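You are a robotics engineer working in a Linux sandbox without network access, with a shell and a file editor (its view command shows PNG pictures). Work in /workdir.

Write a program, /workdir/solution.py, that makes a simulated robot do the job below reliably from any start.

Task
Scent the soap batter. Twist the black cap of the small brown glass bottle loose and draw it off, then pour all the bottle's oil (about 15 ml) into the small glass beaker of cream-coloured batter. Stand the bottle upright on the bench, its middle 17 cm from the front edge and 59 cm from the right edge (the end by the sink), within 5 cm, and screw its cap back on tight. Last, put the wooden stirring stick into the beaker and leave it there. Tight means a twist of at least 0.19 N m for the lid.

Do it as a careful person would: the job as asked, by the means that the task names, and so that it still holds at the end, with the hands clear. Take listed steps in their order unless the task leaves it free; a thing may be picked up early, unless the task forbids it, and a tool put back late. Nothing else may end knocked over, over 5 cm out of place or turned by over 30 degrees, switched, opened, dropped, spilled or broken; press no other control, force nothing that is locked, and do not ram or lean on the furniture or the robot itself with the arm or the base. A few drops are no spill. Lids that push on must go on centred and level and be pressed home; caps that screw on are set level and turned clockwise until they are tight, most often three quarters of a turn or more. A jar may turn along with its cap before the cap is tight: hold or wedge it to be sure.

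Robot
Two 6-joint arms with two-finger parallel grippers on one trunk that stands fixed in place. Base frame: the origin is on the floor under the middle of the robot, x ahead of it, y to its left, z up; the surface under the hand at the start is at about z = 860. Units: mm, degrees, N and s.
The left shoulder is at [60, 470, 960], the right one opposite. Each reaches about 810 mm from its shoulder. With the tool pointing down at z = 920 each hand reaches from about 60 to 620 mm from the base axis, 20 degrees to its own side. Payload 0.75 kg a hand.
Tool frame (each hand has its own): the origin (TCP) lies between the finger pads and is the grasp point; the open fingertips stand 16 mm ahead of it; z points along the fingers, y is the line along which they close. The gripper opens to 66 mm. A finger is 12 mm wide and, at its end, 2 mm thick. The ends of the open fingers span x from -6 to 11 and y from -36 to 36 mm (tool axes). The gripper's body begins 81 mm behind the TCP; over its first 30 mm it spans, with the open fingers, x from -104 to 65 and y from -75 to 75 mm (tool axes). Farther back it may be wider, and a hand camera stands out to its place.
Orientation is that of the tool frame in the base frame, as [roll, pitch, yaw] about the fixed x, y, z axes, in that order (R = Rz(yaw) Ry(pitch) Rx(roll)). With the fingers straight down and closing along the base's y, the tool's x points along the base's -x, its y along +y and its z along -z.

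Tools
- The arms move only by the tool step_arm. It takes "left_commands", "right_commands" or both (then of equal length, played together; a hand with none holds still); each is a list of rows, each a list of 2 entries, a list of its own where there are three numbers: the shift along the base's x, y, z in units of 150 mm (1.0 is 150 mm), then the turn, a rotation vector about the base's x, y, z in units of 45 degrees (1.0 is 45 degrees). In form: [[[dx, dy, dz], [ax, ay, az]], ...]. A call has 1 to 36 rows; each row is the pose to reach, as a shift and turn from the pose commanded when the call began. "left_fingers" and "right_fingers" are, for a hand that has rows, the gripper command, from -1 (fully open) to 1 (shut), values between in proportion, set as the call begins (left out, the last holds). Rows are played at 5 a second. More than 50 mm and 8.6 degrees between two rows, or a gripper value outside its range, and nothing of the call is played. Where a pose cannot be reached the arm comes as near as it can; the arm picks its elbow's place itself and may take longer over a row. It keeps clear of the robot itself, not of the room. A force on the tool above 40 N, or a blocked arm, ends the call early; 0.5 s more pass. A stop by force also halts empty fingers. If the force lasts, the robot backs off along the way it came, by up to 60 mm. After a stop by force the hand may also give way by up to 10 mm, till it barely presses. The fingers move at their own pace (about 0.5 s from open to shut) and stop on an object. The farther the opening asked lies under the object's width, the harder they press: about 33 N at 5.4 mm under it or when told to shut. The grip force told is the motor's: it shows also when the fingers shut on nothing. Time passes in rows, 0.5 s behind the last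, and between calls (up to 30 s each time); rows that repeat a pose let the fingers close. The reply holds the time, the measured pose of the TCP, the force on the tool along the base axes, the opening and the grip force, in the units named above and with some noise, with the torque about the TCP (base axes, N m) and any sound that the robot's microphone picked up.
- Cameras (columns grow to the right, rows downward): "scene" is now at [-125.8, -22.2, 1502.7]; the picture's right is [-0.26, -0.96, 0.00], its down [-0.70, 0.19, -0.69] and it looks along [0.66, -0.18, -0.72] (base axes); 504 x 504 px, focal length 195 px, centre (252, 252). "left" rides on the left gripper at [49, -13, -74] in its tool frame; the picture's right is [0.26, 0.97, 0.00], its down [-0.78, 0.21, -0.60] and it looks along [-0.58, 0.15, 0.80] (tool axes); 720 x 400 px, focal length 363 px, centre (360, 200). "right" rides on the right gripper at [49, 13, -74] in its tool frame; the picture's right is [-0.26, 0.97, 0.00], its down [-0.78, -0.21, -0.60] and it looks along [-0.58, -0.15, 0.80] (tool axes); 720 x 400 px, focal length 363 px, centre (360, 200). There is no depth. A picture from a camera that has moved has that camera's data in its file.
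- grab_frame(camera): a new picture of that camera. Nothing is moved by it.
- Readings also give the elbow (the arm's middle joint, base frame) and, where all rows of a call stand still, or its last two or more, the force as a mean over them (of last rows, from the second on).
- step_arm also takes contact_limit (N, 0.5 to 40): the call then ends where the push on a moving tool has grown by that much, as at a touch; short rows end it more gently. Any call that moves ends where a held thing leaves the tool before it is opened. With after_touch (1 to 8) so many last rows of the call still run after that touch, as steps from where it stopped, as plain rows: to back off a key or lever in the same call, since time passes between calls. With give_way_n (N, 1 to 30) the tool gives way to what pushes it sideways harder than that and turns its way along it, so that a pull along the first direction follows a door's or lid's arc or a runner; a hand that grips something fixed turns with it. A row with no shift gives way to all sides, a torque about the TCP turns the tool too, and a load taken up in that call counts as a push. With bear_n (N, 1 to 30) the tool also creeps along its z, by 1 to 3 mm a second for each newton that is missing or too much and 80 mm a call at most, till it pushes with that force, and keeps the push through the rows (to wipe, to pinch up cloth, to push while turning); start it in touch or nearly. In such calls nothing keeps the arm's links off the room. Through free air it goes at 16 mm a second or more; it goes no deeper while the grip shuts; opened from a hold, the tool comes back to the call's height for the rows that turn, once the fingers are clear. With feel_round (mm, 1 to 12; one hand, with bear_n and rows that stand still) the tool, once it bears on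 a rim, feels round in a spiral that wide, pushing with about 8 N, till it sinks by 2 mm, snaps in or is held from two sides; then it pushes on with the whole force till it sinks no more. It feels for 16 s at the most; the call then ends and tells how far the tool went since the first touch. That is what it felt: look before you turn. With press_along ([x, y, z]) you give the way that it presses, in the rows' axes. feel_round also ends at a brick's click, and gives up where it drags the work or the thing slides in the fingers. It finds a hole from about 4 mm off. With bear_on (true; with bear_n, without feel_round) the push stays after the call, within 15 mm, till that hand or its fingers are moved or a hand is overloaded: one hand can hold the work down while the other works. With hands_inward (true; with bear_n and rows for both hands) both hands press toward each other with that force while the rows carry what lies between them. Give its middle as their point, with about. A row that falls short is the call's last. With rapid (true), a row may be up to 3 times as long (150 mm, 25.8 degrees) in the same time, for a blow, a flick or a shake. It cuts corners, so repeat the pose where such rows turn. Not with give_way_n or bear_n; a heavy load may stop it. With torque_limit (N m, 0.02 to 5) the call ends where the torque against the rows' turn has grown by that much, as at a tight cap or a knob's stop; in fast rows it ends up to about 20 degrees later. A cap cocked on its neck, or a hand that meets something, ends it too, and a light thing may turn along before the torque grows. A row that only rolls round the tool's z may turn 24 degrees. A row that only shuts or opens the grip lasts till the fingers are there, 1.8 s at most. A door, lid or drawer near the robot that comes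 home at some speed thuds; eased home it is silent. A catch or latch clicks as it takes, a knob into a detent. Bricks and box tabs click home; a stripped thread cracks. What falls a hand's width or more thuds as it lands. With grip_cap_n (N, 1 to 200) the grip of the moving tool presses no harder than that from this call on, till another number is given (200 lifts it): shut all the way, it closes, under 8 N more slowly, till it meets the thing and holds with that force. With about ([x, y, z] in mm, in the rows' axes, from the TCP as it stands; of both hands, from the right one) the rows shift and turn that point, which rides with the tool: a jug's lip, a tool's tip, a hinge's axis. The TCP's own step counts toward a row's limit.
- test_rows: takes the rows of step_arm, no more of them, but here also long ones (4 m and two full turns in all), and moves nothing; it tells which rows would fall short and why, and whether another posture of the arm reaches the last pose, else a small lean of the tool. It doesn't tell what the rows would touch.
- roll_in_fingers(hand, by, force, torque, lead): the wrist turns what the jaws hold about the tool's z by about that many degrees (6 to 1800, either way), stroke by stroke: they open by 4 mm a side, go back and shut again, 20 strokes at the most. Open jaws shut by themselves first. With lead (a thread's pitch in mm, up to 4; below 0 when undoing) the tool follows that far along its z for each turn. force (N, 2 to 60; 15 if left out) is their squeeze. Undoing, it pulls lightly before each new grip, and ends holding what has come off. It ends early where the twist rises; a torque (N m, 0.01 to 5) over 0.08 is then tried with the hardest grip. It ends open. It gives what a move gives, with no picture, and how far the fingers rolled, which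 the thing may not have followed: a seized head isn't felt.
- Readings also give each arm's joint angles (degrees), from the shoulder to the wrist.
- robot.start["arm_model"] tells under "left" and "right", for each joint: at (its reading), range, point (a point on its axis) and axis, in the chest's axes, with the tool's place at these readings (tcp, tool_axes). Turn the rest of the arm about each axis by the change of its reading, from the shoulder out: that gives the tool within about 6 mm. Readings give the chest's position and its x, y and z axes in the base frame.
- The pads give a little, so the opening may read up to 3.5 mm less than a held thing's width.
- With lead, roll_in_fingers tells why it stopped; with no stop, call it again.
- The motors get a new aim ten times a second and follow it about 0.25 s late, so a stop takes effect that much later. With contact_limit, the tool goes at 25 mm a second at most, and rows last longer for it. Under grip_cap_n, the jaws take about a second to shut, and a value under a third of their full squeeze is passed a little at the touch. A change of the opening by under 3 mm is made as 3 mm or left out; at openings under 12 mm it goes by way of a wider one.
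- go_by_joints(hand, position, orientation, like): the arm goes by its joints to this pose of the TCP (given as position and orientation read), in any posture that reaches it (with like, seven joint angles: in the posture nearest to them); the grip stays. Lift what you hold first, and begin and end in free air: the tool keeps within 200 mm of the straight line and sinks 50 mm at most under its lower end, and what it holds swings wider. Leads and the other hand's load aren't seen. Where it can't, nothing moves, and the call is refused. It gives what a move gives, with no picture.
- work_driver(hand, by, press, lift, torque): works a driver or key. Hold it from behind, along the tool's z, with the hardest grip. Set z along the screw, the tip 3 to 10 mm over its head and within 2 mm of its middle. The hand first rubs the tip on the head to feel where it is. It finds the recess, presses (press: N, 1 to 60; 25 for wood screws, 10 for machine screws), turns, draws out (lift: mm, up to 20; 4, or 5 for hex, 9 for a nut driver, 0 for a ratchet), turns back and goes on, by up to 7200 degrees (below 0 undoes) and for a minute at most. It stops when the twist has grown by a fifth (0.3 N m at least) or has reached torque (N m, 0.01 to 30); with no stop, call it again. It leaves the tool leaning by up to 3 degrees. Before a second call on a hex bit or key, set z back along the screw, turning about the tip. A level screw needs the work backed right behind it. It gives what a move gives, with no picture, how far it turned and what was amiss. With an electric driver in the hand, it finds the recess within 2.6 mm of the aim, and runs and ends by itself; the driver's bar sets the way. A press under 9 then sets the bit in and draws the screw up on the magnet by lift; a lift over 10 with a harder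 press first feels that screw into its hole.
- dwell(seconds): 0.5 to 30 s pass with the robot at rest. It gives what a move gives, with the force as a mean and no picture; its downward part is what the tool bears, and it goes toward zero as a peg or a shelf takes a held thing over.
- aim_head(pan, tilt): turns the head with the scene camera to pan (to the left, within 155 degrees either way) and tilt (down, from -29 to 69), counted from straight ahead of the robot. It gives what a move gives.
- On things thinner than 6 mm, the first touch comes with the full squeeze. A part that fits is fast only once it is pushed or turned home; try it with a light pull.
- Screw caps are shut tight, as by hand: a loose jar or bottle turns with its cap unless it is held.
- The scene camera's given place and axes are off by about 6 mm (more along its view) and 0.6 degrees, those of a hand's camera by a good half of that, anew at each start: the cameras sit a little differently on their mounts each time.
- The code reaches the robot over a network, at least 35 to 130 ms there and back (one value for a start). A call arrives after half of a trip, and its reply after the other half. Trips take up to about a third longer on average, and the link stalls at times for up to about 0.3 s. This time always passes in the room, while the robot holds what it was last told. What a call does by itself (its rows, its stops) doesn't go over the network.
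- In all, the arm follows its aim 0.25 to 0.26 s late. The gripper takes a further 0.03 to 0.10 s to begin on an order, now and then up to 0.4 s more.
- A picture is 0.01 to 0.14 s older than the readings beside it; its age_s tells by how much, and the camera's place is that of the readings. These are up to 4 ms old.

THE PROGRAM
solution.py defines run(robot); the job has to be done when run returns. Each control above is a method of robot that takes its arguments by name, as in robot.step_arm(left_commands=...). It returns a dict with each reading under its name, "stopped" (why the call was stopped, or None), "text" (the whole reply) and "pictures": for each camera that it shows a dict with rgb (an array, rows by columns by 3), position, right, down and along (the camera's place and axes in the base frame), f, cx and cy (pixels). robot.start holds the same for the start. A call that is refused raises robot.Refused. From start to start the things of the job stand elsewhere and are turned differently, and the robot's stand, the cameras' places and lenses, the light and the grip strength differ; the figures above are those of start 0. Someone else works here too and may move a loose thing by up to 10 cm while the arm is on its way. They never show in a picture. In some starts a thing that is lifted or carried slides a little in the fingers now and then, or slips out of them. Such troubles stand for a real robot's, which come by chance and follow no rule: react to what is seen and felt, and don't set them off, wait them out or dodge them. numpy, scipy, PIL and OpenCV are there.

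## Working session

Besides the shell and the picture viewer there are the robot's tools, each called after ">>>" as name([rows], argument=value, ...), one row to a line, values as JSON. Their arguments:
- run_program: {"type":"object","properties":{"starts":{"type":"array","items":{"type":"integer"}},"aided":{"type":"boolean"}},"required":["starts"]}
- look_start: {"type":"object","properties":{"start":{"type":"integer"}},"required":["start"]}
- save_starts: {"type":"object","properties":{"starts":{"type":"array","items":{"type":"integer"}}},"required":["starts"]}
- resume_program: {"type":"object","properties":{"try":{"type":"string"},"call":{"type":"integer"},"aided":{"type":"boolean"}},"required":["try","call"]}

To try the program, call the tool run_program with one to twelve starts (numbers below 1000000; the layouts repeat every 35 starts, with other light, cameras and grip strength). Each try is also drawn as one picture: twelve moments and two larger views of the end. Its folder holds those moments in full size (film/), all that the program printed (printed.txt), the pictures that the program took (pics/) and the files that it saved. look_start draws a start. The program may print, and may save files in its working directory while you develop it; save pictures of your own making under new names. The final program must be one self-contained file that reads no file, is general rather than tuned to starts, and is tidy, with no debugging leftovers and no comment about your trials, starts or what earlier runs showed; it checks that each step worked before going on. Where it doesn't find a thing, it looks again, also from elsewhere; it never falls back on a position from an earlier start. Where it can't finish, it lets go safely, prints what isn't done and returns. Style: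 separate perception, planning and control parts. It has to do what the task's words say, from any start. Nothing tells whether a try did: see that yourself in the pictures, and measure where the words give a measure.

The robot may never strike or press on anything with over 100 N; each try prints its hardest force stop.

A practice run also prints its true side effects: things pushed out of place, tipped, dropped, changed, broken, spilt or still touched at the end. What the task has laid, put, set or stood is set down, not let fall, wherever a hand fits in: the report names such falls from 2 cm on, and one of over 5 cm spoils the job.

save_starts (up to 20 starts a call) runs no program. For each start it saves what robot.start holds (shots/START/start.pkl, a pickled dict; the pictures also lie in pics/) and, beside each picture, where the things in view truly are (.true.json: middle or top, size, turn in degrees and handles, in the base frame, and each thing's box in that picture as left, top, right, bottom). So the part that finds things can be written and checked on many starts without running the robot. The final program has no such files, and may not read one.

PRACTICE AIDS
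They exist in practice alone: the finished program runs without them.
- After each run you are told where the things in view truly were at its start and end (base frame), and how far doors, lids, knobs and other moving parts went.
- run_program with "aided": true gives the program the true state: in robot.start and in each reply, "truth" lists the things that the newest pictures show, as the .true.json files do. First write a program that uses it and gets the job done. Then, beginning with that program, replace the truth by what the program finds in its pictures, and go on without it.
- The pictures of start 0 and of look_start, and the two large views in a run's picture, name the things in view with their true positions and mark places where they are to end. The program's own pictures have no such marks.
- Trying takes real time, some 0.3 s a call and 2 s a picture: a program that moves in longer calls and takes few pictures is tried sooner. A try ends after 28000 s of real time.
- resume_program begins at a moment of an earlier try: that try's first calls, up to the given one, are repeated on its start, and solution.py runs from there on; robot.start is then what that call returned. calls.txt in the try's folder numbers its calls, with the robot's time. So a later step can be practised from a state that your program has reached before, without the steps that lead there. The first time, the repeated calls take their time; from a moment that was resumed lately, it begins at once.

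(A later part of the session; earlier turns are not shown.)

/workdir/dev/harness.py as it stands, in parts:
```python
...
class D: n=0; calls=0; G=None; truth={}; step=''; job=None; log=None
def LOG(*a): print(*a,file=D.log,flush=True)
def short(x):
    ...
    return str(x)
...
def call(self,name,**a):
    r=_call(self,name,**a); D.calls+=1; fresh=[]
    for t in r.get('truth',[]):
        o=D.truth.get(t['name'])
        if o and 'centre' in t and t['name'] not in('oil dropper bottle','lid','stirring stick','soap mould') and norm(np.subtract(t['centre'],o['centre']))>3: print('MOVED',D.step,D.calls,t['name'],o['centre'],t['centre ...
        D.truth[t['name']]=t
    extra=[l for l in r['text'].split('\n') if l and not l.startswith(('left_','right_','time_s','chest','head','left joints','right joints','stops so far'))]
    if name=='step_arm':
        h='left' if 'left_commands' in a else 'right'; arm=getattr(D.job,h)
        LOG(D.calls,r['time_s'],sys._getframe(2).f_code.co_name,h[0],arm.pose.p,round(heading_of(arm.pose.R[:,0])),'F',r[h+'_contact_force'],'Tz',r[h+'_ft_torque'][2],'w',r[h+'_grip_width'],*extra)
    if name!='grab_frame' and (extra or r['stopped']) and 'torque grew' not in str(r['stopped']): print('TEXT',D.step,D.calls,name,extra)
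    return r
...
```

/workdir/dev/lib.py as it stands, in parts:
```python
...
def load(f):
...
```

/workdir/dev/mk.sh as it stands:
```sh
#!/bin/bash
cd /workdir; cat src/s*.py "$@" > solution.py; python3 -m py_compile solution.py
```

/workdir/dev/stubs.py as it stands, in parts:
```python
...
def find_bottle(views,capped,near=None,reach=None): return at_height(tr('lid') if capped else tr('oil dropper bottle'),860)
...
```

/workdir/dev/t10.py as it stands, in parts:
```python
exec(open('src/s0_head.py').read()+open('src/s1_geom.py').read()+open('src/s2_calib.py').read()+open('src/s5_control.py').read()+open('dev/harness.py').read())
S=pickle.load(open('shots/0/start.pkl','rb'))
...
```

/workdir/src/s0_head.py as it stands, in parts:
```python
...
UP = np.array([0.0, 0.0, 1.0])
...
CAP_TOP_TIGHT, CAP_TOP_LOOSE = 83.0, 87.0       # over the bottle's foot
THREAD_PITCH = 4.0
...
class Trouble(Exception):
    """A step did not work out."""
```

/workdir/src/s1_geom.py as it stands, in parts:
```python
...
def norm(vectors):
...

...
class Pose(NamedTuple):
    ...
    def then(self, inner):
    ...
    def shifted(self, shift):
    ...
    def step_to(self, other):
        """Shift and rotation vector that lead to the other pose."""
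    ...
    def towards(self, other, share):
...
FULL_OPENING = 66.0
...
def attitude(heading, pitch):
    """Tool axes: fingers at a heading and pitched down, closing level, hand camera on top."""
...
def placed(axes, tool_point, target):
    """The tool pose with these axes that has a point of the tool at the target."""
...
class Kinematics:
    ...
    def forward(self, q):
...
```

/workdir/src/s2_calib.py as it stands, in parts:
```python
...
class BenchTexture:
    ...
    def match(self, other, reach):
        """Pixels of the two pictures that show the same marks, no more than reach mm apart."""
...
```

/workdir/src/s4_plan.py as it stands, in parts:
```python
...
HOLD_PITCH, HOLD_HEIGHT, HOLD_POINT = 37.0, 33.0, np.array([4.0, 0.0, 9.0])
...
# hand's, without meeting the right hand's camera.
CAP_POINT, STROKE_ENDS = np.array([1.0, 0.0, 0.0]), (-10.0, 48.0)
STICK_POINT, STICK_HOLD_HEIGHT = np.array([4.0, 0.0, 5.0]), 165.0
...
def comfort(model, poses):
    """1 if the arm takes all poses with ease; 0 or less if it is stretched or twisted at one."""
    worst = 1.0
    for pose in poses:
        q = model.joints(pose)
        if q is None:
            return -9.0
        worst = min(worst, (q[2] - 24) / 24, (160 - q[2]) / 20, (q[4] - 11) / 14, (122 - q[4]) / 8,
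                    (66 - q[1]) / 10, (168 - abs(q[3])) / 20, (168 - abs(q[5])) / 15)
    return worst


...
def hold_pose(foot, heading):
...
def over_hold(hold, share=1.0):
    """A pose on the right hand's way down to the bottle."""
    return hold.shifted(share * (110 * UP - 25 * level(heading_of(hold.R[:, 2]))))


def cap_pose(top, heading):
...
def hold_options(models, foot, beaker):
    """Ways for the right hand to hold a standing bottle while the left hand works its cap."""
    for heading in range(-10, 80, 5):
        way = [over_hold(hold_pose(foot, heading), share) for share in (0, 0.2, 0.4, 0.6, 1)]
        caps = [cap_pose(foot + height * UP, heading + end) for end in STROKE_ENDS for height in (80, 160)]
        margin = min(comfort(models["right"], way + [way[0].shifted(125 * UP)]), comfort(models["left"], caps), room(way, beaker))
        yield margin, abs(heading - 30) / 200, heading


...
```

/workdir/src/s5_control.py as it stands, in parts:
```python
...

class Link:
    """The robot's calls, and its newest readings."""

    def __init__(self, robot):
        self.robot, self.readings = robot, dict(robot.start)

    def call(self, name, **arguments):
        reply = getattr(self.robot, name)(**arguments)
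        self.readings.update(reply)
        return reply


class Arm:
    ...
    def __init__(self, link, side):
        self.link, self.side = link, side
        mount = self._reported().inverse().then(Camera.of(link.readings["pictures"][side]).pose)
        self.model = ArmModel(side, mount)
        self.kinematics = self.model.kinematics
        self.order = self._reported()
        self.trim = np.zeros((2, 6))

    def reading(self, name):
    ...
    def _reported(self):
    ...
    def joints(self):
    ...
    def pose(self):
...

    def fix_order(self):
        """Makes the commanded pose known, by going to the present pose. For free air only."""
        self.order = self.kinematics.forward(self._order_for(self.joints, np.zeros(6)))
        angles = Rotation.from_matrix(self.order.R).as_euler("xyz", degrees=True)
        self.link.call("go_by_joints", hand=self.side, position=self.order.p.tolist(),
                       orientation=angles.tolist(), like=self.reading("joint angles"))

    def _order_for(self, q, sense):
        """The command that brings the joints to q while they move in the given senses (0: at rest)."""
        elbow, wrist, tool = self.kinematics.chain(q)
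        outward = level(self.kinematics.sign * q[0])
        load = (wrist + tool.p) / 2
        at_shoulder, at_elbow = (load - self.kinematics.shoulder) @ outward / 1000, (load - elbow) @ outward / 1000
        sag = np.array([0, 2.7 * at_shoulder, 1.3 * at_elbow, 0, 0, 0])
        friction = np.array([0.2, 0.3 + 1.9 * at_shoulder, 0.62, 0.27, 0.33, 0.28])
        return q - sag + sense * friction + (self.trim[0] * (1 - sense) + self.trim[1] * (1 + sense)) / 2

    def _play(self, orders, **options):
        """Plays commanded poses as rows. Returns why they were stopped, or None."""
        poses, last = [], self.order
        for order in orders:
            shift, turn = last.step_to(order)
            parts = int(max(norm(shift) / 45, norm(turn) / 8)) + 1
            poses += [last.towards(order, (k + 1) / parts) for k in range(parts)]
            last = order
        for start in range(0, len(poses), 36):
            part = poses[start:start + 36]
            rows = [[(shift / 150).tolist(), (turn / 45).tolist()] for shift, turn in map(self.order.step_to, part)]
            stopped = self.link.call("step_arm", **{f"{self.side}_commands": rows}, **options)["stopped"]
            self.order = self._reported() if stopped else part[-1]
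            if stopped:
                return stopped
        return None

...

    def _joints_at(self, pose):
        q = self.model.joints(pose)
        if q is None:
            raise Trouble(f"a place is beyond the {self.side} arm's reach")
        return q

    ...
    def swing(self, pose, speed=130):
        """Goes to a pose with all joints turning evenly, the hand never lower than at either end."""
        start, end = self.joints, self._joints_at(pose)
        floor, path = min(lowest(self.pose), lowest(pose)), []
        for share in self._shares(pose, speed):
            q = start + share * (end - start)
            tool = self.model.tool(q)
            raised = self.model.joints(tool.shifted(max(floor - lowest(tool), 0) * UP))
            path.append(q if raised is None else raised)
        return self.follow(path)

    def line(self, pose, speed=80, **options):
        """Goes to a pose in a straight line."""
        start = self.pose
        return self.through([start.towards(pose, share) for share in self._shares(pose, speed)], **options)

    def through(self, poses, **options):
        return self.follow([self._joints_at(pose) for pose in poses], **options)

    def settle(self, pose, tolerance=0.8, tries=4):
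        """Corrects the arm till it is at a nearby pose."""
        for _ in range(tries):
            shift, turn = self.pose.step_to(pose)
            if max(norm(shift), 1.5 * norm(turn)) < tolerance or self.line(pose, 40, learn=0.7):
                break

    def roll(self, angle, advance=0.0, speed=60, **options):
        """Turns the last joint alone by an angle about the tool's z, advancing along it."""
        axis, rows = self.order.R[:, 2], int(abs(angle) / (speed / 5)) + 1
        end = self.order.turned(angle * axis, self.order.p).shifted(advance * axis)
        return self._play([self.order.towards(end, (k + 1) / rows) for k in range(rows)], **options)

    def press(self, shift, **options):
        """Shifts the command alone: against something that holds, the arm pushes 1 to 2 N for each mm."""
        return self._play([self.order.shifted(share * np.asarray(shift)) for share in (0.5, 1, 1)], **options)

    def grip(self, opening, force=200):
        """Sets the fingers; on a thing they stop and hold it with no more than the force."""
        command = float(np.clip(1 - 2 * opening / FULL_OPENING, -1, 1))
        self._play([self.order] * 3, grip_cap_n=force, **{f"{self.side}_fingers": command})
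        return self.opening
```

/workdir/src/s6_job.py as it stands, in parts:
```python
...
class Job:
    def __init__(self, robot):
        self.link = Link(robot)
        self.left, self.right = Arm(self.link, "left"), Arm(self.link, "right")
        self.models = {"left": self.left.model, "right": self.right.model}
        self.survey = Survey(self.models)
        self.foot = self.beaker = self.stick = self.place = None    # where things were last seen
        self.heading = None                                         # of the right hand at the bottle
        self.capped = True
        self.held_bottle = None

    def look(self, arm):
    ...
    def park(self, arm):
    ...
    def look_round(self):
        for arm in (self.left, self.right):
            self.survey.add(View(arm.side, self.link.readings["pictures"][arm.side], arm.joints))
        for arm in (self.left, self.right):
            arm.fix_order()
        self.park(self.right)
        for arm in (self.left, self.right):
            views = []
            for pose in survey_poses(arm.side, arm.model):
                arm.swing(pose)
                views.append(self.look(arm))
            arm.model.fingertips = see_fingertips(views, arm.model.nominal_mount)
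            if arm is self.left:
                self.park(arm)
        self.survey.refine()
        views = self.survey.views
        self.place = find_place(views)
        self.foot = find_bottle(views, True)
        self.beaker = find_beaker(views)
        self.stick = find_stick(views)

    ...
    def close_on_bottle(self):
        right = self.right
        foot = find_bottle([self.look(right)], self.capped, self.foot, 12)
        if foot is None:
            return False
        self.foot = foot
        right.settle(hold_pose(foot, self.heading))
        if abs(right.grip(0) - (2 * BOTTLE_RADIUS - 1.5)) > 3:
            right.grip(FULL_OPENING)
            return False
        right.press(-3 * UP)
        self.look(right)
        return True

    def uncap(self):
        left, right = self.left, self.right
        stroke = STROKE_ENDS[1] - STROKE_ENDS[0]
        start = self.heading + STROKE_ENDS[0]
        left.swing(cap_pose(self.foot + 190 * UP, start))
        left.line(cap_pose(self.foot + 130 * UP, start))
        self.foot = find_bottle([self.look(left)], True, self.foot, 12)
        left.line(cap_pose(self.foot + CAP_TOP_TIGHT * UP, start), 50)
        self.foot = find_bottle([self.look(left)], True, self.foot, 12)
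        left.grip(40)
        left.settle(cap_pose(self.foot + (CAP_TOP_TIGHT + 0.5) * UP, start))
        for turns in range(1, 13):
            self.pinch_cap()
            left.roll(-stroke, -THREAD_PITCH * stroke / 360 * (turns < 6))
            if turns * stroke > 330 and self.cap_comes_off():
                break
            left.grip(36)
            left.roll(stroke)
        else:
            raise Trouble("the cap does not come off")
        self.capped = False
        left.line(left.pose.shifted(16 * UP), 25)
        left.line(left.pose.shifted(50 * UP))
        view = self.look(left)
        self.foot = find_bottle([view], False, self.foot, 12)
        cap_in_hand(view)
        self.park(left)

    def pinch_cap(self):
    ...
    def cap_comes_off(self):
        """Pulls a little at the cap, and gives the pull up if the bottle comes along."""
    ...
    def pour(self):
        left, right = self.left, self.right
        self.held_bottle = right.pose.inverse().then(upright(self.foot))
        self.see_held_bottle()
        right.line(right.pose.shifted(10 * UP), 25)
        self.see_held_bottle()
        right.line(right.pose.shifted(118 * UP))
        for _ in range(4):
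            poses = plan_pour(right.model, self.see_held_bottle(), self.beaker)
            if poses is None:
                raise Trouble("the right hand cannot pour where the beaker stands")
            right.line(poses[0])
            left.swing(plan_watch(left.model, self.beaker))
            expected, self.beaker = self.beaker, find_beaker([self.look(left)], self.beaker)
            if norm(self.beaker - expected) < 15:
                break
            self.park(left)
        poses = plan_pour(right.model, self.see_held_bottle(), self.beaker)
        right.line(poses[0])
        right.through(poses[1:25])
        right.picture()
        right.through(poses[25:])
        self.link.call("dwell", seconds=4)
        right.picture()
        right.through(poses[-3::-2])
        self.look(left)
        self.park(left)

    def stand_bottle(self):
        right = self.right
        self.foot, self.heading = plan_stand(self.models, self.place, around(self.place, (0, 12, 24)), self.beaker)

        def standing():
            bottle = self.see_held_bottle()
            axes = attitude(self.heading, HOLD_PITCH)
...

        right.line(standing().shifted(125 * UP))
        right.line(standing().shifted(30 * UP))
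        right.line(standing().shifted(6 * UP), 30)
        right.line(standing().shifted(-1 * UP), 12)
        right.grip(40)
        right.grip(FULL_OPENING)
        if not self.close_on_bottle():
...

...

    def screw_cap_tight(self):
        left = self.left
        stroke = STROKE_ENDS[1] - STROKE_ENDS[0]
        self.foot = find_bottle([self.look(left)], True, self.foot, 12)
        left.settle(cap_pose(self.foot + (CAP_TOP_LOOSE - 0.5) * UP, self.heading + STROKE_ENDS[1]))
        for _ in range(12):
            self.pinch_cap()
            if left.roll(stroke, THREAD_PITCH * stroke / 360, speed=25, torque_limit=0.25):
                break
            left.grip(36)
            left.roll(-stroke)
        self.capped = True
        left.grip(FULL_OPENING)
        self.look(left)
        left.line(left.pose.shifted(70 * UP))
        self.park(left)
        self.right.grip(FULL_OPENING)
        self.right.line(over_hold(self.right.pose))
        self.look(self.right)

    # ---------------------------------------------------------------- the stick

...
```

>>> run_program(starts=[0])

```text
start 0: the program ran to its end; ended at 37 s after 90 calls; force stops 0; side effects: none; picture: runs/017_start0/film.png
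truly, at the start (base frame, mm): oil dropper bottle middle [330.0, 140.0, 900.0], turned -60.0 degrees; batter beaker middle [485.0, -28.0, 907.0], turned 55.0 degrees; soap bench top [675.0, 550.0, 860.0], turned -90.0 degrees; stirring stick middle [720.0, -280.0, 959.0], turned -90.0 degrees; lid middle [330.0, 140.0, 934.0], turned -60.0 degrees; soap mould middle [525.0, -150.0, 878.0], turned -90.0 degrees; kitchen scale tare button middle [524.0, 95.0, 879.0], slid to -0.0 (shut 0.0, open 2.0); rubber stamp middle [520.0, -280.0, 899.0], turned -90.0 degrees
truly, at the end (base frame, mm): oil dropper bottle middle [330.0, 140.0, 900.0], turned -60.0 degrees; batter beaker middle [485.0, -28.0, 907.0], turned 55.0 degrees; soap bench top [675.0, 550.0, 860.0], turned -90.0 degrees; stirring stick middle [720.0, -280.0, 959.0], turned -90.0 degrees; lid middle [330.0, 140.0, 934.0], turned -60.0 degrees; kitchen scale tare button middle [524.0, 95.0, 879.0], slid to -0.0 (shut 0.0, open 2.0); kitchen scale middle [610.0, 150.0, 869.0], turned -90.0 degrees; fresh calendula soap bar middle [520.0, 375.0, 872.0], turned -96.0 degrees; fresh juniper soap bar middle [625.0, 310.0, 872.0], turned -5.0 degrees; press lever middle [648.0, 430.0, 1174.0], turned to -0.0 degrees (shut 0.0, open 90.0); fresh lavender soap bar middle [525.0, 500.0, 872.0], turned -86.0 degrees; soap mould middle [525.0, -150.0, 878.0], turned -90.0 degrees; press ram middle [660.0, 470.0, 1034.0], slid to -0.0 (shut 0.0, open 38.0); pink pigment pump middle [753.0, 51.0, 1004.0], slid to -0.0 (shut 0.0, open 13.0); magnetic stir bar middle [765.0, 200.0, 864.0], turned -80.0 degrees; fresh geranium soap bar middle [750.0, 310.0, 872.0], turned 6.0 degrees
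truly, parts that move: kitchen scale tare button slides from 0 (shut) to 2 (open) mm: -0 at the start, -0 to -0 on the way, -0 at the end; press lever turns from 0 (shut) to 90 (open) degrees: -0 at the start, -0 to -0 on the way, -0 at the end; press ram slides from 0 (shut) to 38 (open) mm: -0 at the start, -0 to -0 on the way, -0 at the end; pink pigment pump slides from 0 (shut) to 13 (open) mm: -0 at the start, -0 to -0 on the way, -0 at the end
```

```bash
cd /workdir; head -12 runs/017_start0/log.txt | cut -c1-900; python3 - <<'E'
import re
t=open('/workdir/runs/017_start0/log.txt').read()
for m in re.finditer(r'^(\d+) (\d+) (-?\d+) (.*?)(?=^\d+ \d+ -?\d+ |\Z)',t,re.S|re.M):
    print(m[1],m[2],m[3],re.findall(r'row (\d+): the arm would meet[^;]*; short by ([\d.]+)',m[4])[:3])
E
```

```text
25 37 -60 left hand would fall short: row 1 (row 1: joint 5 at its end (1 is at the shoulder); short by 29.0 mm and 11.0 degrees; another posture of the arm reaches the last pose)
25 37 -50 left hand would fall short: row 1 (row 1: joint 5 at its end (1 is at the shoulder); short by 30.0 mm and 11.0 degrees; another posture of the arm reaches the last pose)
25 37 -40 left hand would fall short: row 1 (row 1: joint 5 at its end (1 is at the shoulder); short by 28.0 mm and 8.0 degrees; another posture of the arm reaches the last pose)
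25 37 -30 left hand would fall short: row 1 (row 1: joint 5 at its end (1 is at the shoulder); short by 30.0 mm and 8.0 degrees; another posture of the arm reaches the last pose)
25 37 -20 left hand would fall short: row 1, 8, 9 (row 1: joint 5 at its end (1 is at the shoulder); short by 30.0 mm and 7.0 degrees; no clear posture reaches the last pose from here; it does with the tool turned by [-15.0, -1.0, 0.0] degrees about the base axes)
25 37 -10 left hand would fall short: row 1, 7, 8, 9 (row 1: joint 5 at its end (1 is at the shoulder); short by 29.0 mm and 5.0 degrees; no clear posture reaches the last pose from here; it does with the tool turned by [-14.0, -4.0, 0.0] degrees about the base axes)
25 37 0 left hand would fall short: row 1, 7, 8, 9 (row 1: joint 5 at its end (1 is at the shoulder); short by 30.0 mm and 4.0 degrees; no clear posture reaches the last pose from here; it does with the tool turned by [-14.0, 5.0, 0.0] degrees about the base axes)
25 37 10 left hand would fall short: row 1, 7, 8, 9 (row 1: joint 5 at its end (1 is at the shoulder); short by 30.0 mm and 3.0 degrees; no clear posture reaches the last pose from here; it does with the tool turned by [-15.0, 3.0, 0.0] degrees about the base axes)
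25 37 20 left hand would fall short: row 1, 9 (row 1: joint 5 at its end (1 is at the shoulder); short by 30.0 mm and 2.0 degrees; no clear posture reaches the last pose from here; it does with the tool turned by [-15.0, 0.0, 0.0] degrees about the base axes)
25 37 30 left hand would fall short: row 1 (row 1: joint 5 at its end (1 is at the shoulder); short by 30.0 mm and 1.0 degrees; another posture of the arm reaches the last pose)
25 37 40 left hand would fall short: row 1 (row 1: joint 5 at its end (1 is at the shoulder); short by 30.0 mm and 1.0 degrees; another posture of the arm reaches the last pose)
25 37 50 left hand would fall short: row 1 (row 1: joint 5 at its end (1 is at the shoulder); short by 30.0 mm and 2.0 degrees; another posture of the arm reaches the last pose)
25 37 -60 []
25 37 -50 []
25 37 -40 []
25 37 -30 []
25 37 -20 []
25 37 -10 []
25 37 0 []
25 37 10 []
25 37 20 []
25 37 30 []
25 37 40 []
25 37 50 []
25 37 60 []
25 37 70 []
25 37 80 []
25 37 90 []
25 37 100 []
25 37 110 []
25 37 120 []
25 31 -60 []
25 31 -50 []
25 31 -40 []
25 31 -30 []
25 31 -20 []
25 31 -10 []
25 31 0 []
25 31 10 []
25 31 20 []
25 31 30 []
25 31 40 []
25 31 50 []
25 31 60 []
25 31 70 []
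25 31 80 []
25 31 90 []
25 31 100 []
25 31 110 []
25 31 120 []
55 37 -60 []
55 37 -50 []
55 37 -40 []
55 37 -30 []
55 37 -20 []
55 37 -10 []
55 37 0 []
55 37 10 []
55 37 20 []
55 37 30 []
55 37 40 []
55 37 50 []
55 37 60 []
55 37 70 []
55 37 80 []
55 37 90 []
55 37 100 []
55 37 110 []
55 37 120 []
55 31 -60 []
55 31 -50 []
55 31 -40 []
55 31 -30 []
55 31 -20 []
55 31 -10 []
55 31 0 []
55 31 10 []
55 31 20 []
55 31 30 []
55 31 40 []
55 31 50 []
55 31 60 []
55 31 70 []
55 31 80 []
55 31 90 []
55 31 100 []
55 31 110 []
55 31 120 []
```

```bash
cd /workdir; python3 - <<'E'
import re
for l in open('/workdir/runs/017_start0/log.txt'):
    m=re.match(r'(\d+) (\d+) (-?\d+) .*?(row [\d, ]+)?(\(|$)',l)
    r=re.search(r'short: row ([\d, ]+)',l)
    print(l.split()[:3], r and r[1], end=' | ')
E
cat > dev/x7.py <<'E'

import re
def run(robot):
    np.set_printoptions(precision=0,suppress=True,linewidth=250)
    job=Job(robot); L,R=job.left,job.right
    for a in (L,R): a.fix_order()
    job.park(L)
    out=open('log.txt','w')
    for H,foot in ((25,[340,100,960]),(55,[380,190,960])):
      foot=np.array(foot,float)
      for pitch in (40,37,34,31):
        hold=placed(attitude(H,pitch),HOLD_POINT,foot+HOLD_HEIGHT*UP)
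        R.swing(hold); R.settle(hold)
        res=[]; hs=np.arange(110,39,-2)
        for rel in range(-60,130,10):
            poses=[cap_pose(foot+h*UP,H+rel) for h in hs]
            rows=[[(s/150).tolist(),(t/45).tolist()] for s,t in map(L.order.step_to,poses)]
            r=robot.test_rows(left_commands=rows)
            m=re.search(r'row (\d+): the arm would meet[^;]*; short by ([\d.]+)',r['text'])
            res.append(int(hs[int(m[1])-1]+float(m[2])) if m else (0 if 'short' not in r['text'] else -1))
        print(H,pitch,res,file=out)
E
dev/mk.sh dev/x7.py
```

```text
['25', '37', '-60'] 1  | ['25', '37', '-50'] 1  | ['25', '37', '-40'] 1  | ['25', '37', '-30'] 1  | ['25', '37', '-20'] 1, 8, 9  | ['25', '37', '-10'] 1, 7, 8, 9  | ['25', '37', '0'] 1, 7, 8, 9  | ['25', '37', '10'] 1, 7, 8, 9  | ['25', '37', '20'] 1, 9  | ['25', '37', '30'] 1  | ['25', '37', '40'] 1  | ['25', '37', '50'] 1  | ['25', '37', '60'] 1  | ['25', '37', '70'] 1  | ['25', '37', '80'] 1  | ['25', '37', '90'] 1  | ['25', '37', '100'] 1  | ['25', '37', '110'] 1  | ['25', '37', '120'] 1  | ['25', '31', '-60'] 1  | ['25', '31', '-50'] 1  | ['25', '31', '-40'] 1  | ['25', '31', '-30'] 1  | ['25', '31', '-20'] 1  | ['25', '31', '-10'] 1  | ['25', '31', '0'] 1  | ['25', '31', '10'] 1  | ['25', '31', '20'] 1  | ['25', '31', '30'] 1  | ['25', '31', '40'] 1  | ['25', '31', '50'] 1  | ['25', '31', '60'] 1  | ['25', '31', '70'] 1  | ['25', '31', '80'] 1  | ['25', '31', '90'] 1  | ['25', '31', '100'] 1  | ['25', '31', '110'] 1  | ['25', '31', '120'] 1  | ['55', '37', '-60'] 1  | ['55', '37', '-50'] 1  | ['55', '37', '-40'] 1  | ['55', '37', '-30'] 1  | ['55', '37', '-20'] 1, 8, 9  | ['55', '37', '-10'] 1, 7, 8, 9  | ['55', '37', '0'] 1, 7, 8, 9  | ['55', '37', '10'] 1, 7, 8, 9  | ['55', '37', '20'] 1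, 7, 8, 9  | ['55', '37', '30'] 1  | ['55', '37', '40'] 1  | ['55', '37', '50'] 1  | ['55', '37', '60'] 1  | ['55', '37', '70'] 1  | ['55', '37', '80'] 1  | ['55', '37', '90'] 1  | ['55', '37', '100'] 1  | ['55', '37', '110'] 1  | ['55', '37', '120'] 1  | ['55', '31', '-60'] 1  | ['55', '31', '-50'] 1  | ['55', '31', '-40'] 1  | ['55', '31', '-30'] 1  | ['55', '31', '-20'] 1  | ['55', '31', '-10'] 1, 9  | ['55', '31', '0'] 1, 9  | ['55', '31', '10'] 1, 9  | ['55', '31', '20'] 1  | ['55', '31', '30'] 1  | ['55', '31', '40'] 1  | ['55', '31', '50'] 1  | ['55', '31', '60'] 1  | ['55', '31', '70'] 1  | ['55', '31', '80'] 1  | ['55', '31', '90'] 1  | ['55', '31', '100'] 1  | ['55', '31', '110'] 1  | ['55', '31', '120'] 1  | 
```

>>> run_program(starts=[0])

```text
start 0: the program ran to its end; ended at 72 s after 187 calls; force stops 0; side effects: none; picture: runs/018_start0/film.png
truly, at the start (base frame, mm): oil dropper bottle middle [330.0, 140.0, 900.0], turned -60.0 degrees; batter beaker middle [485.0, -28.0, 907.0], turned 55.0 degrees; soap bench top [675.0, 550.0, 860.0], turned -90.0 degrees; stirring stick middle [720.0, -280.0, 959.0], turned -90.0 degrees; lid middle [330.0, 140.0, 934.0], turned -60.0 degrees; soap mould middle [525.0, -150.0, 878.0], turned -90.0 degrees; kitchen scale tare button middle [524.0, 95.0, 879.0], slid to -0.0 (shut 0.0, open 2.0); rubber stamp middle [520.0, -280.0, 899.0], turned -90.0 degrees
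truly, at the end (base frame, mm): oil dropper bottle middle [330.0, 140.0, 900.0], turned -60.0 degrees; batter beaker middle [485.0, -28.0, 907.0], turned 55.0 degrees; soap bench top [675.0, 550.0, 860.0], turned -90.0 degrees; stirring stick middle [720.0, -280.0, 959.0], turned -90.0 degrees; lid middle [330.0, 140.0, 934.0], turned -60.0 degrees; kitchen scale tare button middle [524.0, 95.0, 879.0], slid to -0.0 (shut 0.0, open 2.0); kitchen scale middle [610.0, 150.0, 869.0], turned -90.0 degrees; fresh calendula soap bar middle [520.0, 375.0, 872.0], turned -96.0 degrees; fresh juniper soap bar middle [625.0, 310.0, 872.0], turned -5.0 degrees; press lever middle [648.0, 430.0, 1174.0], turned to -0.0 degrees (shut 0.0, open 90.0); fresh lavender soap bar middle [525.0, 500.0, 872.0], turned -86.0 degrees; soap mould middle [525.0, -150.0, 878.0], turned -90.0 degrees; press ram middle [660.0, 470.0, 1034.0], slid to -0.0 (shut 0.0, open 38.0); pink pigment pump middle [753.0, 51.0, 1004.0], slid to -0.0 (shut 0.0, open 13.0); magnetic stir bar middle [765.0, 200.0, 864.0], turned -80.0 degrees; fresh geranium soap bar middle [750.0, 310.0, 872.0], turned 6.0 degrees
truly, parts that move: kitchen scale tare button slides from 0 (shut) to 2 (open) mm: -0 at the start, -0 to -0 on the way, -0 at the end; press lever turns from 0 (shut) to 90 (open) degrees: -0 at the start, -0 to -0 on the way, -0 at the end; press ram slides from 0 (shut) to 38 (open) mm: -0 at the start, -0 to -0 on the way, -0 at the end; pink pigment pump slides from 0 (shut) to 13 (open) mm: -0 at the start, -0 to -0 on the way, -0 at the end
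```

```bash
cd /workdir; cat runs/018_start0/log.txt
```

```text
25 40 [0, 0, 0, 0, 85, 87, 87, 80, 68, 0, 0, 0, 0, 0, 0, 0, 0, 0, 0]
25 37 [0, 0, 0, 0, 74, 74, 74, 69, 49, 0, 0, 0, 0, 0, 0, 0, 0, 0, 0]
25 34 [0, 0, 0, 0, 58, 57, 59, 53, 0, 0, 0, 0, 0, 0, 0, 0, 0, 0, 0]
25 31 [0, 0, 0, 0, 0, 0, 0, 0, 0, 0, 0, 0, 0, 0, 0, 0, 0, 0, 0]
55 40 [0, 0, 0, 0, 82, 89, 90, 90, 90, 0, 0, 0, 0, 0, 0, 0, 0, 0, 0]
55 37 [0, 0, 0, 0, 72, 79, 81, 82, 81, 0, 0, 0, 0, 0, 0, 0, 0, 0, 0]
55 34 [0, 0, 0, 0, 61, 69, 70, 70, 61, 0, 0, 0, 0, 0, 0, 0, 0, 0, 0]
55 31 [0, 0, 0, 0, 0, 60, 58, 58, 0, 0, 0, 0, 0, 0, 0, 0, 0, 0, 0]
```

```bash
cd /workdir; python3 - <<'E'
import re
p='src/s5_control.py'; s=open(p).read()
s=s.replace('''        """Makes the commanded pose known, by going to the present pose. For free air only."""''','''        """Makes the commanded pose known, by commanding the present pose."""''')
a=s.index('    def _play(self'); b=s.index('    def _joints_at')
s=s[:a]+'''    def _rows(self, orders):
        steps = map(self.order.step_to, orders)
        return {f"{self.side}_commands": [[(shift / 150).tolist(), (turn / 45).tolist()] for shift, turn in steps]}

    def _play(self, orders, **options):
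        """Plays commanded poses as rows."""
        poses, last = [], self.order
        for order in orders:
            shift, turn = last.step_to(order)
            parts = int(max(norm(shift) / 45, norm(turn) / 8)) + 1
            poses += [last.towards(order, (k + 1) / parts) for k in range(parts)]
            last = order
        for start in range(0, len(poses), 36):
            part = poses[start:start + 36]
            reply = self.link.call("step_arm", **self._rows(part), **options)
            self.order = part[-1]
            if reply["stopped"] or "out of reach" in reply["text"]:
                self.fix_order()
                raise Stopped(f"the {self.side} arm was stopped: {reply['stopped'] or 'out of reach'}")

    def may_go(self, poses):
        """Whether the robot, which keeps its arms apart by their readings, would take these poses."""
        orders = [self.kinematics.forward(self._order_for(self._joints_at(pose), 0)) for pose in poses]
        return "fall short" not in self.link.call("test_rows", **self._rows(orders))["text"]

    def follow(self, path, learn=0.0, resumes=2):
        """Leads the joints along a path and leaves them at rest at its end."""
        anchor, sense, orders = self.joints, np.zeros(6), []
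        for q in path:
            moving = np.abs(q - anchor) > 0.04
            sense, anchor = np.where(moving, np.sign(q - anchor), sense), np.where(moving, q, anchor)
            orders.append(self._order_for(q, sense))
        orders += [orders[-1], self._order_for(path[-1], 0)]
        try:
            self._play([self.kinematics.forward(q) for q in orders])
        except Stopped as stop:
            # In a stretched arm the joints' friction alone can read as a large force.
            if not resumes or "force" not in str(stop) or self.joints[2] > STRETCHED:
                raise
            nearest = norm(np.array(path) - self.joints).argmin()
            return self.follow(list(np.repeat(path[nearest:], 2, axis=0)), resumes=resumes - 1)
        lag = np.clip(path[-1] - self.joints, -0.6, 0.6)
        self.trim += learn * lag * np.array([sense < 0, sense > 0])

'''+s[b:]
a=s.index('    def settle(self')
s=s[:a]+'''    def settle(self, pose, tolerance=0.8, tries=4):
        """Corrects the arm till it is at a nearby pose."""
        for _ in range(tries):
            shift, turn = self.pose.step_to(pose)
            if max(norm(shift), 1.5 * norm(turn)) < tolerance:
                break
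            self.line(pose, 40, learn=0.7)

    def lower_onto(self, pose, most):
        """Goes down to a pose and on below it, till something bears the hand or its load."""
        for depth in np.arange(4, most + 4, 3):
            self.line(pose.shifted(-depth * UP), 12)
            if self.pose.p[2] - (pose.p[2] - depth) > 3:
                self.lean(-UP, 0.5)
                return True
        return False

    def lean(self, direction, share):
        """Takes up a share of the joints' friction, so that the hand yields easily in one direction."""
        sense = np.clip((self._joints_at(self.pose.shifted(direction)) - self.joints) / 0.03, -1, 1)
        self._play([self.kinematics.forward(self._order_for(self.joints, share * sense))] * 2)

    def roll(self, angle, advance=0.0, speed=60):
        """Turns the last joint alone about the tool's z, advancing along it. Returns the twist felt then."""
        axis, rows = self.order.R[:, 2], int(abs(angle) / (speed / 5)) + 1
        end = self.order.turned(angle * axis, self.order.p).shifted(advance * axis)
        self._play([self.order.towards(end, (k + 1) / rows) for k in range(rows)] + [end] * 3)
        return -np.dot(self.reading("ft_torque"), axis)

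    def grip(self, opening, force=200):
        """Sets the fingers; on a thing they stop and hold it with no more than the force."""
        command = float(np.clip(1 - 2 * opening / FULL_OPENING, -1, 1))
        self._play([self.order] * 3, grip_cap_n=force, **{f"{self.side}_fingers": command})
        return self.opening
'''
s=s.replace('''        return self.follow(path)

    def line''','''        self.follow(path)

    def line''').replace("        return self.through([start","        self.through([start").replace("        return self.follow([self._joints_at","        self.follow([self._joints_at")
s=s.replace("self._order_for(self.joints, np.zeros(6))","self._order_for(self.joints, 0)")
s=s.replace('''class Link:''','''STRETCHED = 45.0        # the elbow's angle below which an arm counts as stretched


class Stopped(Trouble):
    """A move was cut short."""


class Link:''')
open(p,'w').write(s)

p='src/s4_plan.py'; s=open(p).read()
s=s.replace("(q[2] - 24) / 24","(q[2] - 30) / 22")
s=s.replace("share * (110 * UP - 25 * level","share * (110 * UP - 45 * level")
s=s.replace("comfort(models[\"right\"], way + [way[0].shifted(125 * UP)])","comfort(models[\"right\"], way)")
s=s.replace("CAP_POINT, STROKE_ENDS = np.array([1.0, 0.0, 0.0]), (-10.0, 48.0)","CAP_POINT, STROKE_ENDS = np.array([1.0, 0.0, 1.5]), (-10.0, 50.0)")
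open(p,'w').write(s)

p='src/s6_job.py'; s=open(p).read()
s=s.replace("right.press(-3 * UP)","right.lean(-UP, 0.8)").replace("right.settle(hold_pose(foot, self.heading))","right.settle(hold_pose(foot, self.heading), 1.5)")
s=s.replace('''    def uncap(self):
        left, right = self.left, self.right
        stroke = STROKE_ENDS[1] - STROKE_ENDS[0]
        start = self.heading + STROKE_ENDS[0]
        left.swing(cap_pose(self.foot + 190 * UP, start))
        left.line(cap_pose(self.foot + 130 * UP, start))
''','''    def stroke_range(self):
        """The left hand's first and last heading for turning the cap, as far apart as the robot lets them be."""
        last = self.heading + STROKE_ENDS[1]
        for first in np.arange(self.heading + STROKE_ENDS[0], last - 15, 10):
            if self.left.may_go([cap_pose(self.foot + (CAP_TOP_TIGHT - 10) * UP, h) for h in np.linspace(first - 3, last, 8)]):
                return first, last
        raise Trouble("the left hand has no room at the cap")

    def uncap(self):
        left, right = self.left, self.right
        left.swing(cap_pose(self.foot + 190 * UP, self.heading + 30))
        start, end = self.stroke_range()
        stroke = end - start
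        left.line(cap_pose(self.foot + 130 * UP, start))
''')
s=s.replace('''        for turns in range(1, 13):
            self.pinch_cap()
            left.roll(-stroke, -THREAD_PITCH * stroke / 360 * (turns < 6))
            if turns * stroke > 330 and self.cap_comes_off():
                break
''','''        left.lean(UP, 0.4)
        for turned in np.arange(stroke, 900, stroke):
            self.pinch_cap()
            left.roll(-stroke, -THREAD_PITCH * stroke / 360 * (turned < 330))
            if turned > 330 and self.cap_comes_off():
                break
''')
s=s.replace("        right.line(right.pose.shifted(118 * UP))\n","        right.line(over_hold(right.pose))\n")
s=s.replace('''        right.line(standing().shifted(125 * UP))
        right.line(standing().shifted(30 * UP))
        right.line(standing().shifted(6 * UP), 30)
        right.line(standing().shifted(-1 * UP), 12)
''','''        right.line(over_hold(standing(), 1.1))
        right.line(over_hold(standing(), 0.25))
        stand = standing()
        right.line(stand.shifted(5 * UP), 30)
        right.settle(stand.shifted(5 * UP), 1.5)
        if not right.lower_onto(stand, 10):
            raise Trouble("the bottle does not meet the bench")
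''')
a=s.index('    def screw_cap_tight'); b=s.index('        self.capped = True\n        left.grip(FULL')
s=s[:a]+'''    def screw_cap_tight(self):
        left = self.left
        first, last = self.stroke_range()
        self.foot = find_bottle([self.look(left)], True, self.foot, 12)
        left.settle(cap_pose(self.foot + (CAP_TOP_LOOSE - 0.5) * UP, last))
        left.lean(-UP, 0.7)
        self.pinch_cap()
        turned = done = twist = firm = 0
        while twist < 0.35 and firm < 4:
            if turned > 720:
                raise Trouble("the cap does not get tight")
            step = 15 if twist < 0.17 else 5
            if done + step > last - first + 3:
                left.grip(36)
                left.roll(-done)
                self.pinch_cap()
                done = 0
            twist = left.roll(step, THREAD_PITCH * step / 360)
            turned, done, firm = turned + step, done + step, firm + (twist > 0.27)
        print("tight", turned, round(twist, 2), last - first)
'''+s[b:]
s=s.replace("        self.right.grip(FULL_OPENING)\n        self.right.line(over_hold","        self.right.lower_onto(self.right.pose, 4)\n        self.right.grip(FULL_OPENING)\n        self.right.line(over_hold")
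open(p,'w').write(s)

p='dev/harness.py'; s=open(p).read()
s=s.replace("    if name!='grab_frame' and (extra or r['stopped']) and 'torque grew' not in str(r['stopped']): print('TEXT',D.step,D.calls,name,extra)",
"    if name=='test_rows': LOG('test',r['text'][:200])\n    elif name!='grab_frame' and (extra or r['stopped']): print('TEXT',D.step,D.calls,name,str(extra)[:300])\n    if name=='go_by_joints': LOG(D.calls,'fix',a['hand'],getattr(D.job,a['hand']).pose.p,r['time_s'])")
s=s.replace("    extra=[l for l in r['text'].split('\\n') if l and not l.startswith(('left_','right_','time_s','chest','head','left joints','right joints','stops so far'))]","    extra=[l for l in r['text'].split('\\n') if l and not l.startswith(('left_','right_','time_s','chest','head','left joints','right joints')) and not (l.startswith('stops so far') and len(l)<45)]")
open(p,'w').write(s)
E
cat > dev/x8.py <<'E'

_pinch=Job.pinch_cap
def pinch(self):
    _pinch(self)
    if not hasattr(D,'once'):
        D.once=1
        self.left.fix_order(); self.right.fix_order(); self.right.lean(-UP,0.8)
Job.pinch_cap=pinch
E
dev/mk.sh dev/stubs.py dev/harness.py dev/x8.py; python3 dev/t12.py | tail -40
```

```text
[(1.0, 1062), (1.0, 1031), (1.0, 1039), (1.0, 1039), (1.0, 1025)]
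[(1.0, 1081), (1.0, 1085), (0.5, 1056), (1.0, 1041), (1.0, 1001), (1.0, 993), (1.0, 1024)]
6 [330. 190.] [566.  55.] hold 45 stand [0. 0.] 30 pour (29, 0.7, np.float64(133.0), array([-2.3, -1.3])) watch 1.0 stick [ 720. -230.] 0 10 1.0 drop (26, 0.9, 930)
14 [380. 190.] [613.  46.] hold 50 stand [0. 0.] 30 pour (33, 0.1, np.float64(133.0), array([-2.2, -1.4])) watch 1.0 stick [ 770. -230.] 5 0 0.6 drop (17, 0.4, 909)
15 [380. 140.] [544. -40.] hold 30 stand [-17.  17.] 30 pour (13, 1.0, np.float64(133.0), array([3.3, 0.8])) watch 1.0 stick [ 770. -280.] 0 5 0.8 drop (9, 1.0, 919)
17 [380. 190.] [481. -46.] hold 50 stand [0. 0.] 30 pour (13, 1.0, np.float64(133.0), array([3.3, 0.8])) watch 1.0 stick [ 770. -230.] 5 0 0.6 drop (7, 1.0, 909)
[115, 107, 99, 91, 82, 70, 63, 55, 53, 46, 41, 40, 40, 39, 39, 38] [1001, 974, 954, 942, 934, 932, 934, 935, 941, 943, 948, 961, 968, 969, 971, 975]
```

>>> run_program(starts=[14], aided=true)

```text
start 14: the program ran to its end; ended at 124 s after 60 calls; force stops 0; side effects: scent is still touched; scent/cap is still touched; picture: runs/019_start14/film.png
truly, at the start (base frame, mm): oil dropper bottle middle [380.0, 190.0, 900.0], turned -60.0 degrees; batter beaker middle [613.0, 46.0, 907.0], turned -16.0 degrees; soap bench top [725.0, 600.0, 860.0], turned -90.0 degrees; stirring stick middle [770.0, -230.0, 959.0], turned -90.0 degrees; lid middle [380.0, 190.0, 934.0], turned -60.0 degrees; kitchen scale tare button middle [574.0, 145.0, 879.0], slid to -0.0 (shut 0.0, open 2.0); soap mould middle [575.0, -100.0, 878.0], turned -90.0 degrees; rubber stamp middle [570.0, -230.0, 899.0], turned -90.0 degrees
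truly, at the end (base frame, mm): oil dropper bottle middle [381.0, 191.0, 900.0], turned -60.0 degrees; batter beaker middle [613.0, 46.0, 907.0], turned -16.0 degrees; stirring stick middle [770.0, -230.0, 959.0], turned -90.0 degrees; lid middle [381.0, 191.0, 935.0], turned -60.0 degrees; kitchen scale middle [660.0, 200.0, 869.0], turned -90.0 degrees; fresh calendula soap bar middle [570.0, 425.0, 872.0], turned -96.0 degrees; soap mould middle [575.0, -100.0, 878.0], turned -90.0 degrees; fresh juniper soap bar middle [675.0, 360.0, 872.0], turned -5.0 degrees; fresh lavender soap bar middle [575.0, 550.0, 872.0], turned -86.0 degrees; pink pigment pump middle [803.0, 101.0, 1004.0], slid to -0.0 (shut 0.0, open 13.0); measuring jug middle [770.0, 0.0, 932.0], turned 110.0 degrees; soap mould middle [680.0, -140.0, 878.0], turned -90.0 degrees; pink pigment bottle middle [815.0, 95.0, 916.0], turned -115.0 degrees
truly, parts that move: kitchen scale tare button slides from 0 (shut) to 2 (open) mm: -0 at the start, -0 to -0 on the way, -0 at the end; pink pigment pump slides from 0 (shut) to 13 (open) mm: -0 at the start, -0 to -0 on the way, -0 at the end; press lever turns from 0 (shut) to 90 (open) degrees: -0 at the start, -0 to -0 on the way, -0 at the end
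FAILED in uncap 59 , line 1145, in call
    r=_call(self,name,**a); D.calls+=1; fresh=[]
  File "solution.py", line 671, in call
    reply = getattr(self.robot, name)(**arguments)
           ~~~~~~~~~~~~^^
Refused: it found no way there; nothing moved
```

```bash
cd /workdir; python3 - <<'E'
p='src/s5_control.py'; s=open(p).read()
a=s.index('    def fix_order'); b=s.index('    def _order_for')
s=s[:a]+'''    def _fix_order(self):
        """Reckons the commanded pose from the joints, and makes sure of it by commanding it where that is allowed."""
        self.order = self.kinematics.forward(self._order_for(self.joints, 0))
        angles = Rotation.from_matrix(self.order.R).as_euler("xyz", degrees=True)
        try:
            self.link.call("go_by_joints", hand=self.side, position=self.order.p.tolist(),
                           orientation=angles.tolist(), like=self.reading("joint angles"))
            self.order_sure = True
        except self.link.robot.Refused:
            self.order_sure = False

'''+s[b:]
s=s.replace("                self.fix_order()\n","                self._fix_order()\n")
s=s.replace("        self.order = self._reported()\n        self.trim","        self.order, self.order_sure = self._reported(), False\n        self.trim")
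s=s.replace("        anchor, sense, orders = self.joints","        if not self.order_sure:\n            self._fix_order()\n        anchor, sense, orders = self.joints")
open(p,'w').write(s)
p='src/s6_job.py'; s=open(p).read()
s=s.replace("        for arm in (self.left, self.right):\n            arm.fix_order()\n","")
open(p,'w').write(s)
E
dev/mk.sh dev/stubs.py dev/harness.py
```

```text
(no output)
```

>>> run_program(starts=[14,6,3], aided=true)

```text
start 14: the program ran to its end; ended at 458 s after 214 calls; force stops 0; side effects: none; picture: runs/020_start14/film.png
truly, at the start (base frame, mm): oil dropper bottle middle [380.0, 190.0, 900.0], turned -60.0 degrees; batter beaker middle [613.0, 46.0, 907.0], turned -16.0 degrees; soap bench top [725.0, 600.0, 860.0], turned -90.0 degrees; stirring stick middle [770.0, -230.0, 959.0], turned -90.0 degrees; lid middle [380.0, 190.0, 934.0], turned -60.0 degrees; kitchen scale tare button middle [574.0, 145.0, 879.0], slid to -0.0 (shut 0.0, open 2.0); soap mould middle [575.0, -100.0, 878.0], turned -90.0 degrees; rubber stamp middle [570.0, -230.0, 899.0], turned -90.0 degrees
truly, at the end (base frame, mm): oil dropper bottle middle [437.0, 136.0, 900.0], turned -74.0 degrees; batter beaker middle [613.0, 46.0, 907.0], turned -16.0 degrees; stirring stick middle [624.0, 26.0, 952.0], turned -61.0 degrees; lid middle [437.0, 136.0, 935.0], turned 24.0 degrees; rubber stamp middle [570.0, -230.0, 899.0], turned -90.0 degrees; fresh calendula soap bar middle [570.0, 425.0, 872.0], turned -96.0 degrees; batch card middle [580.0, -370.0, 860.0], turned -87.0 degrees; soap mould middle [575.0, -100.0, 878.0], turned -90.0 degrees; press lever middle [698.0, 480.0, 1174.0], turned to -0.0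 degrees (shut 0.0, open 90.0); fresh lavender soap bar middle [575.0, 550.0, 872.0], turned -86.0 degrees
truly, parts that move: kitchen scale tare button slides from 0 (shut) to 2 (open) mm: -0 at the start, -0 to -0 on the way, -0 at the end; pink pigment pump slides from 0 (shut) to 13 (open) mm: -0 at the start, -0 to -0 on the way, -0 at the end; press lever turns from 0 (shut) to 90 (open) degrees: -0 at the start, -0 to -0 on the way, -0 at the end; stirrer plate stir dial turns from 0 (shut) to 180 (open) degrees: 0 at the start, 0 to 0 on the way, 0 at the end; press ram slides from 0 (shut) to 38 (open) mm: -0 at the start, -0 to -0 on the way, -0 at the end; left hot plate heat dial turns from 210 (shut) to 0 (open) degrees: 210 at the start, 210 to 210 on the way, 210 at the end; right hot plate heat dial turns from 210 (shut) to 0 (open) degrees: 210 at the start, 210 to 210 on the way, 210 at the end; stirrer plate heat dial turns from 270 (shut) to 0 (open) degrees: 270 at the start, 270 to 270 on the way, 270 at the end
tight 270 0.41 60.0
done, cpu 41

start 6: the program ran to its end; ended at 497 s after 247 calls; force stops 0; side effects: none; picture: runs/020_start6/film.png
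truly, at the start (base frame, mm): oil dropper bottle middle [330.0, 190.0, 900.0], turned -60.0 degrees; batter beaker middle [566.0, 55.0, 907.0], turned 111.0 degrees; soap bench top [675.0, 600.0, 860.0], turned -90.0 degrees; stirring stick middle [720.0, -230.0, 959.0], turned -90.0 degrees; lid middle [330.0, 190.0, 934.0], turned -60.0 degrees; kitchen scale tare button middle [524.0, 145.0, 879.0], slid to -0.0 (shut 0.0, open 2.0); batch card middle [530.0, -370.0, 860.0], turned -87.0 degrees; rubber stamp middle [520.0, -230.0, 899.0], turned -90.0 degrees; fresh calendula soap bar middle [520.0, 425.0, 872.0], turned -96.0 degrees; kitchen scale middle [610.0, 200.0, 869.0], turned -90.0 degrees; press lever middle [648.0, 480.0, 1174.0], turned to -0.0 degrees (shut 0.0, open 90.0)
truly, at the end (base frame, mm): oil dropper bottle middle [379.0, 128.0, 900.0], turned -73.0 degrees; batter beaker middle [566.0, 55.0, 907.0], turned 111.0 degrees; stirring stick middle [547.0, 44.0, 947.0], turned -54.0 degrees; lid middle [379.0, 128.0, 935.0], turned 23.0 degrees; rubber stamp middle [520.0, -230.0, 899.0], turned -90.0 degrees; fresh calendula soap bar middle [520.0, 425.0, 872.0], turned -96.0 degrees; batch card middle [530.0, -370.0, 860.0], turned -87.0 degrees; press lever middle [648.0, 480.0, 1174.0], turned to -0.0 degrees (shut 0.0, open 90.0); soap mould middle [525.0, -100.0, 878.0], turned -90.0 degrees; fresh lavender soap bar middle [525.0, 550.0, 872.0], turned -86.0 degrees; press ram middle [660.0, 520.0, 1034.0], slid to -0.0 (shut 0.0, open 38.0); fresh juniper soap bar middle [625.0, 360.0, 872.0], turned -5.0 degrees; kitchen scale middle [610.0, 200.0, 869.0], turned -90.0 degrees; soap mould middle [630.0, -140.0, 878.0], turned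 -90.0 degrees
truly, parts that move: kitchen scale tare button slides from 0 (shut) to 2 (open) mm: -0 at the start, -0 to -0 on the way, -0 at the end; press lever turns from 0 (shut) to 90 (open) degrees: -0 at the start, -0 to -0 on the way, -0 at the end; pink pigment pump slides from 0 (shut) to 13 (open) mm: -0 at the start, -0 to -0 on the way, -0 at the end; press ram slides from 0 (shut) to 38 (open) mm: -0 at the start, -0 to -0 on the way, -0 at the end; left hot plate heat dial turns from 210 (shut) to 0 (open) degrees: 210 at the start, 210 to 210 on the way, 210 at the end; stirrer plate stir dial turns from 0 (shut) to 180 (open) degrees: 0 at the start, 0 to 0 on the way, 0 at the end; right hot plate heat dial turns from 210 (shut) to 0 (open) degrees: 210 at the start, 210 to 210 on the way, 210 at the end
tight 270 0.37 60.0
done, cpu 42

start 3: the program ran to its end; ended at 495 s after 234 calls; force stops 0; side effects: none; picture: runs/020_start3/film.png
truly, at the start (base frame, mm): oil dropper bottle middle [330.0, 140.0, 900.0], turned -60.0 degrees; batter beaker middle [442.0, -26.0, 907.0], turned 39.0 degrees; soap bench top [675.0, 550.0, 860.0], turned -90.0 degrees; stirring stick middle [720.0, -280.0, 959.0], turned -90.0 degrees; lid middle [330.0, 140.0, 934.0], turned -60.0 degrees; kitchen scale tare button middle [524.0, 95.0, 879.0], slid to -0.0 (shut 0.0, open 2.0); fresh calendula soap bar middle [520.0, 375.0, 872.0], turned -96.0 degrees; soap mould middle [525.0, -150.0, 878.0], turned -90.0 degrees; kitchen scale middle [610.0, 150.0, 869.0], turned -90.0 degrees; press lever middle [648.0, 430.0, 1174.0], turned to -0.0 degrees (shut 0.0, open 90.0); rubber stamp middle [520.0, -280.0, 899.0], turned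 -90.0 degrees; fresh juniper soap bar middle [625.0, 310.0, 872.0], turned -5.0 degrees
truly, at the end (base frame, mm): oil dropper bottle middle [383.0, 84.0, 900.0], turned -48.0 degrees; batter beaker middle [442.0, -26.0, 907.0], turned 39.0 degrees; soap bench top [675.0, 550.0, 860.0], turned -90.0 degrees; stirring stick middle [446.0, -46.0, 952.0], turned -83.0 degrees; rubber stamp middle [520.0, -280.0, 899.0], turned -90.0 degrees; lid middle [383.0, 84.0, 935.0], turned 44.0 degrees; fresh calendula soap bar middle [520.0, 375.0, 872.0], turned -96.0 degrees; press lever middle [648.0, 430.0, 1174.0], turned to -0.0 degrees (shut 0.0, open 90.0); batch card middle [530.0, -420.0, 860.0], turned -87.0 degrees; soap mould middle [525.0, -150.0, 878.0], turned -90.0 degrees; fresh lavender soap bar middle [525.0, 500.0, 872.0], turned -86.0 degrees; press ram middle [660.0, 470.0, 1034.0], slid to -0.0 (shut 0.0, open 38.0); fresh juniper soap bar middle [625.0, 310.0, 872.0], turned -5.0 degrees; soap mould middle [630.0, -190.0, 878.0], turned -90.0 degrees
truly, parts that move: kitchen scale tare button slides from 0 (shut) to 2 (open) mm: -0 at the start, -0 to -0 on the way, -0 at the end; press lever turns from 0 (shut) to 90 (open) degrees: -0 at the start, -0 to -0 on the way, -0 at the end; pink pigment pump slides from 0 (shut) to 13 (open) mm: -0 at the start, -0 to -0 on the way, -0 at the end; press ram slides from 0 (shut) to 38 (open) mm: -0 at the start, -0 to -0 on the way, -0 at the end; stirrer plate stir dial turns from 0 (shut) to 180 (open) degrees: 0 at the start, 0 to 0 on the way, 0 at the end; left hot plate heat dial turns from 210 (shut) to 0 (open) degrees: 210 at the start, 210 to 210 on the way, 210 at the end; right hot plate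 heat dial turns from 210 (shut) to 0 (open) degrees: 210 at the start, 210 to 210 on the way, 210 at the end
tight 270 0.39 60.0
done, cpu 42
```

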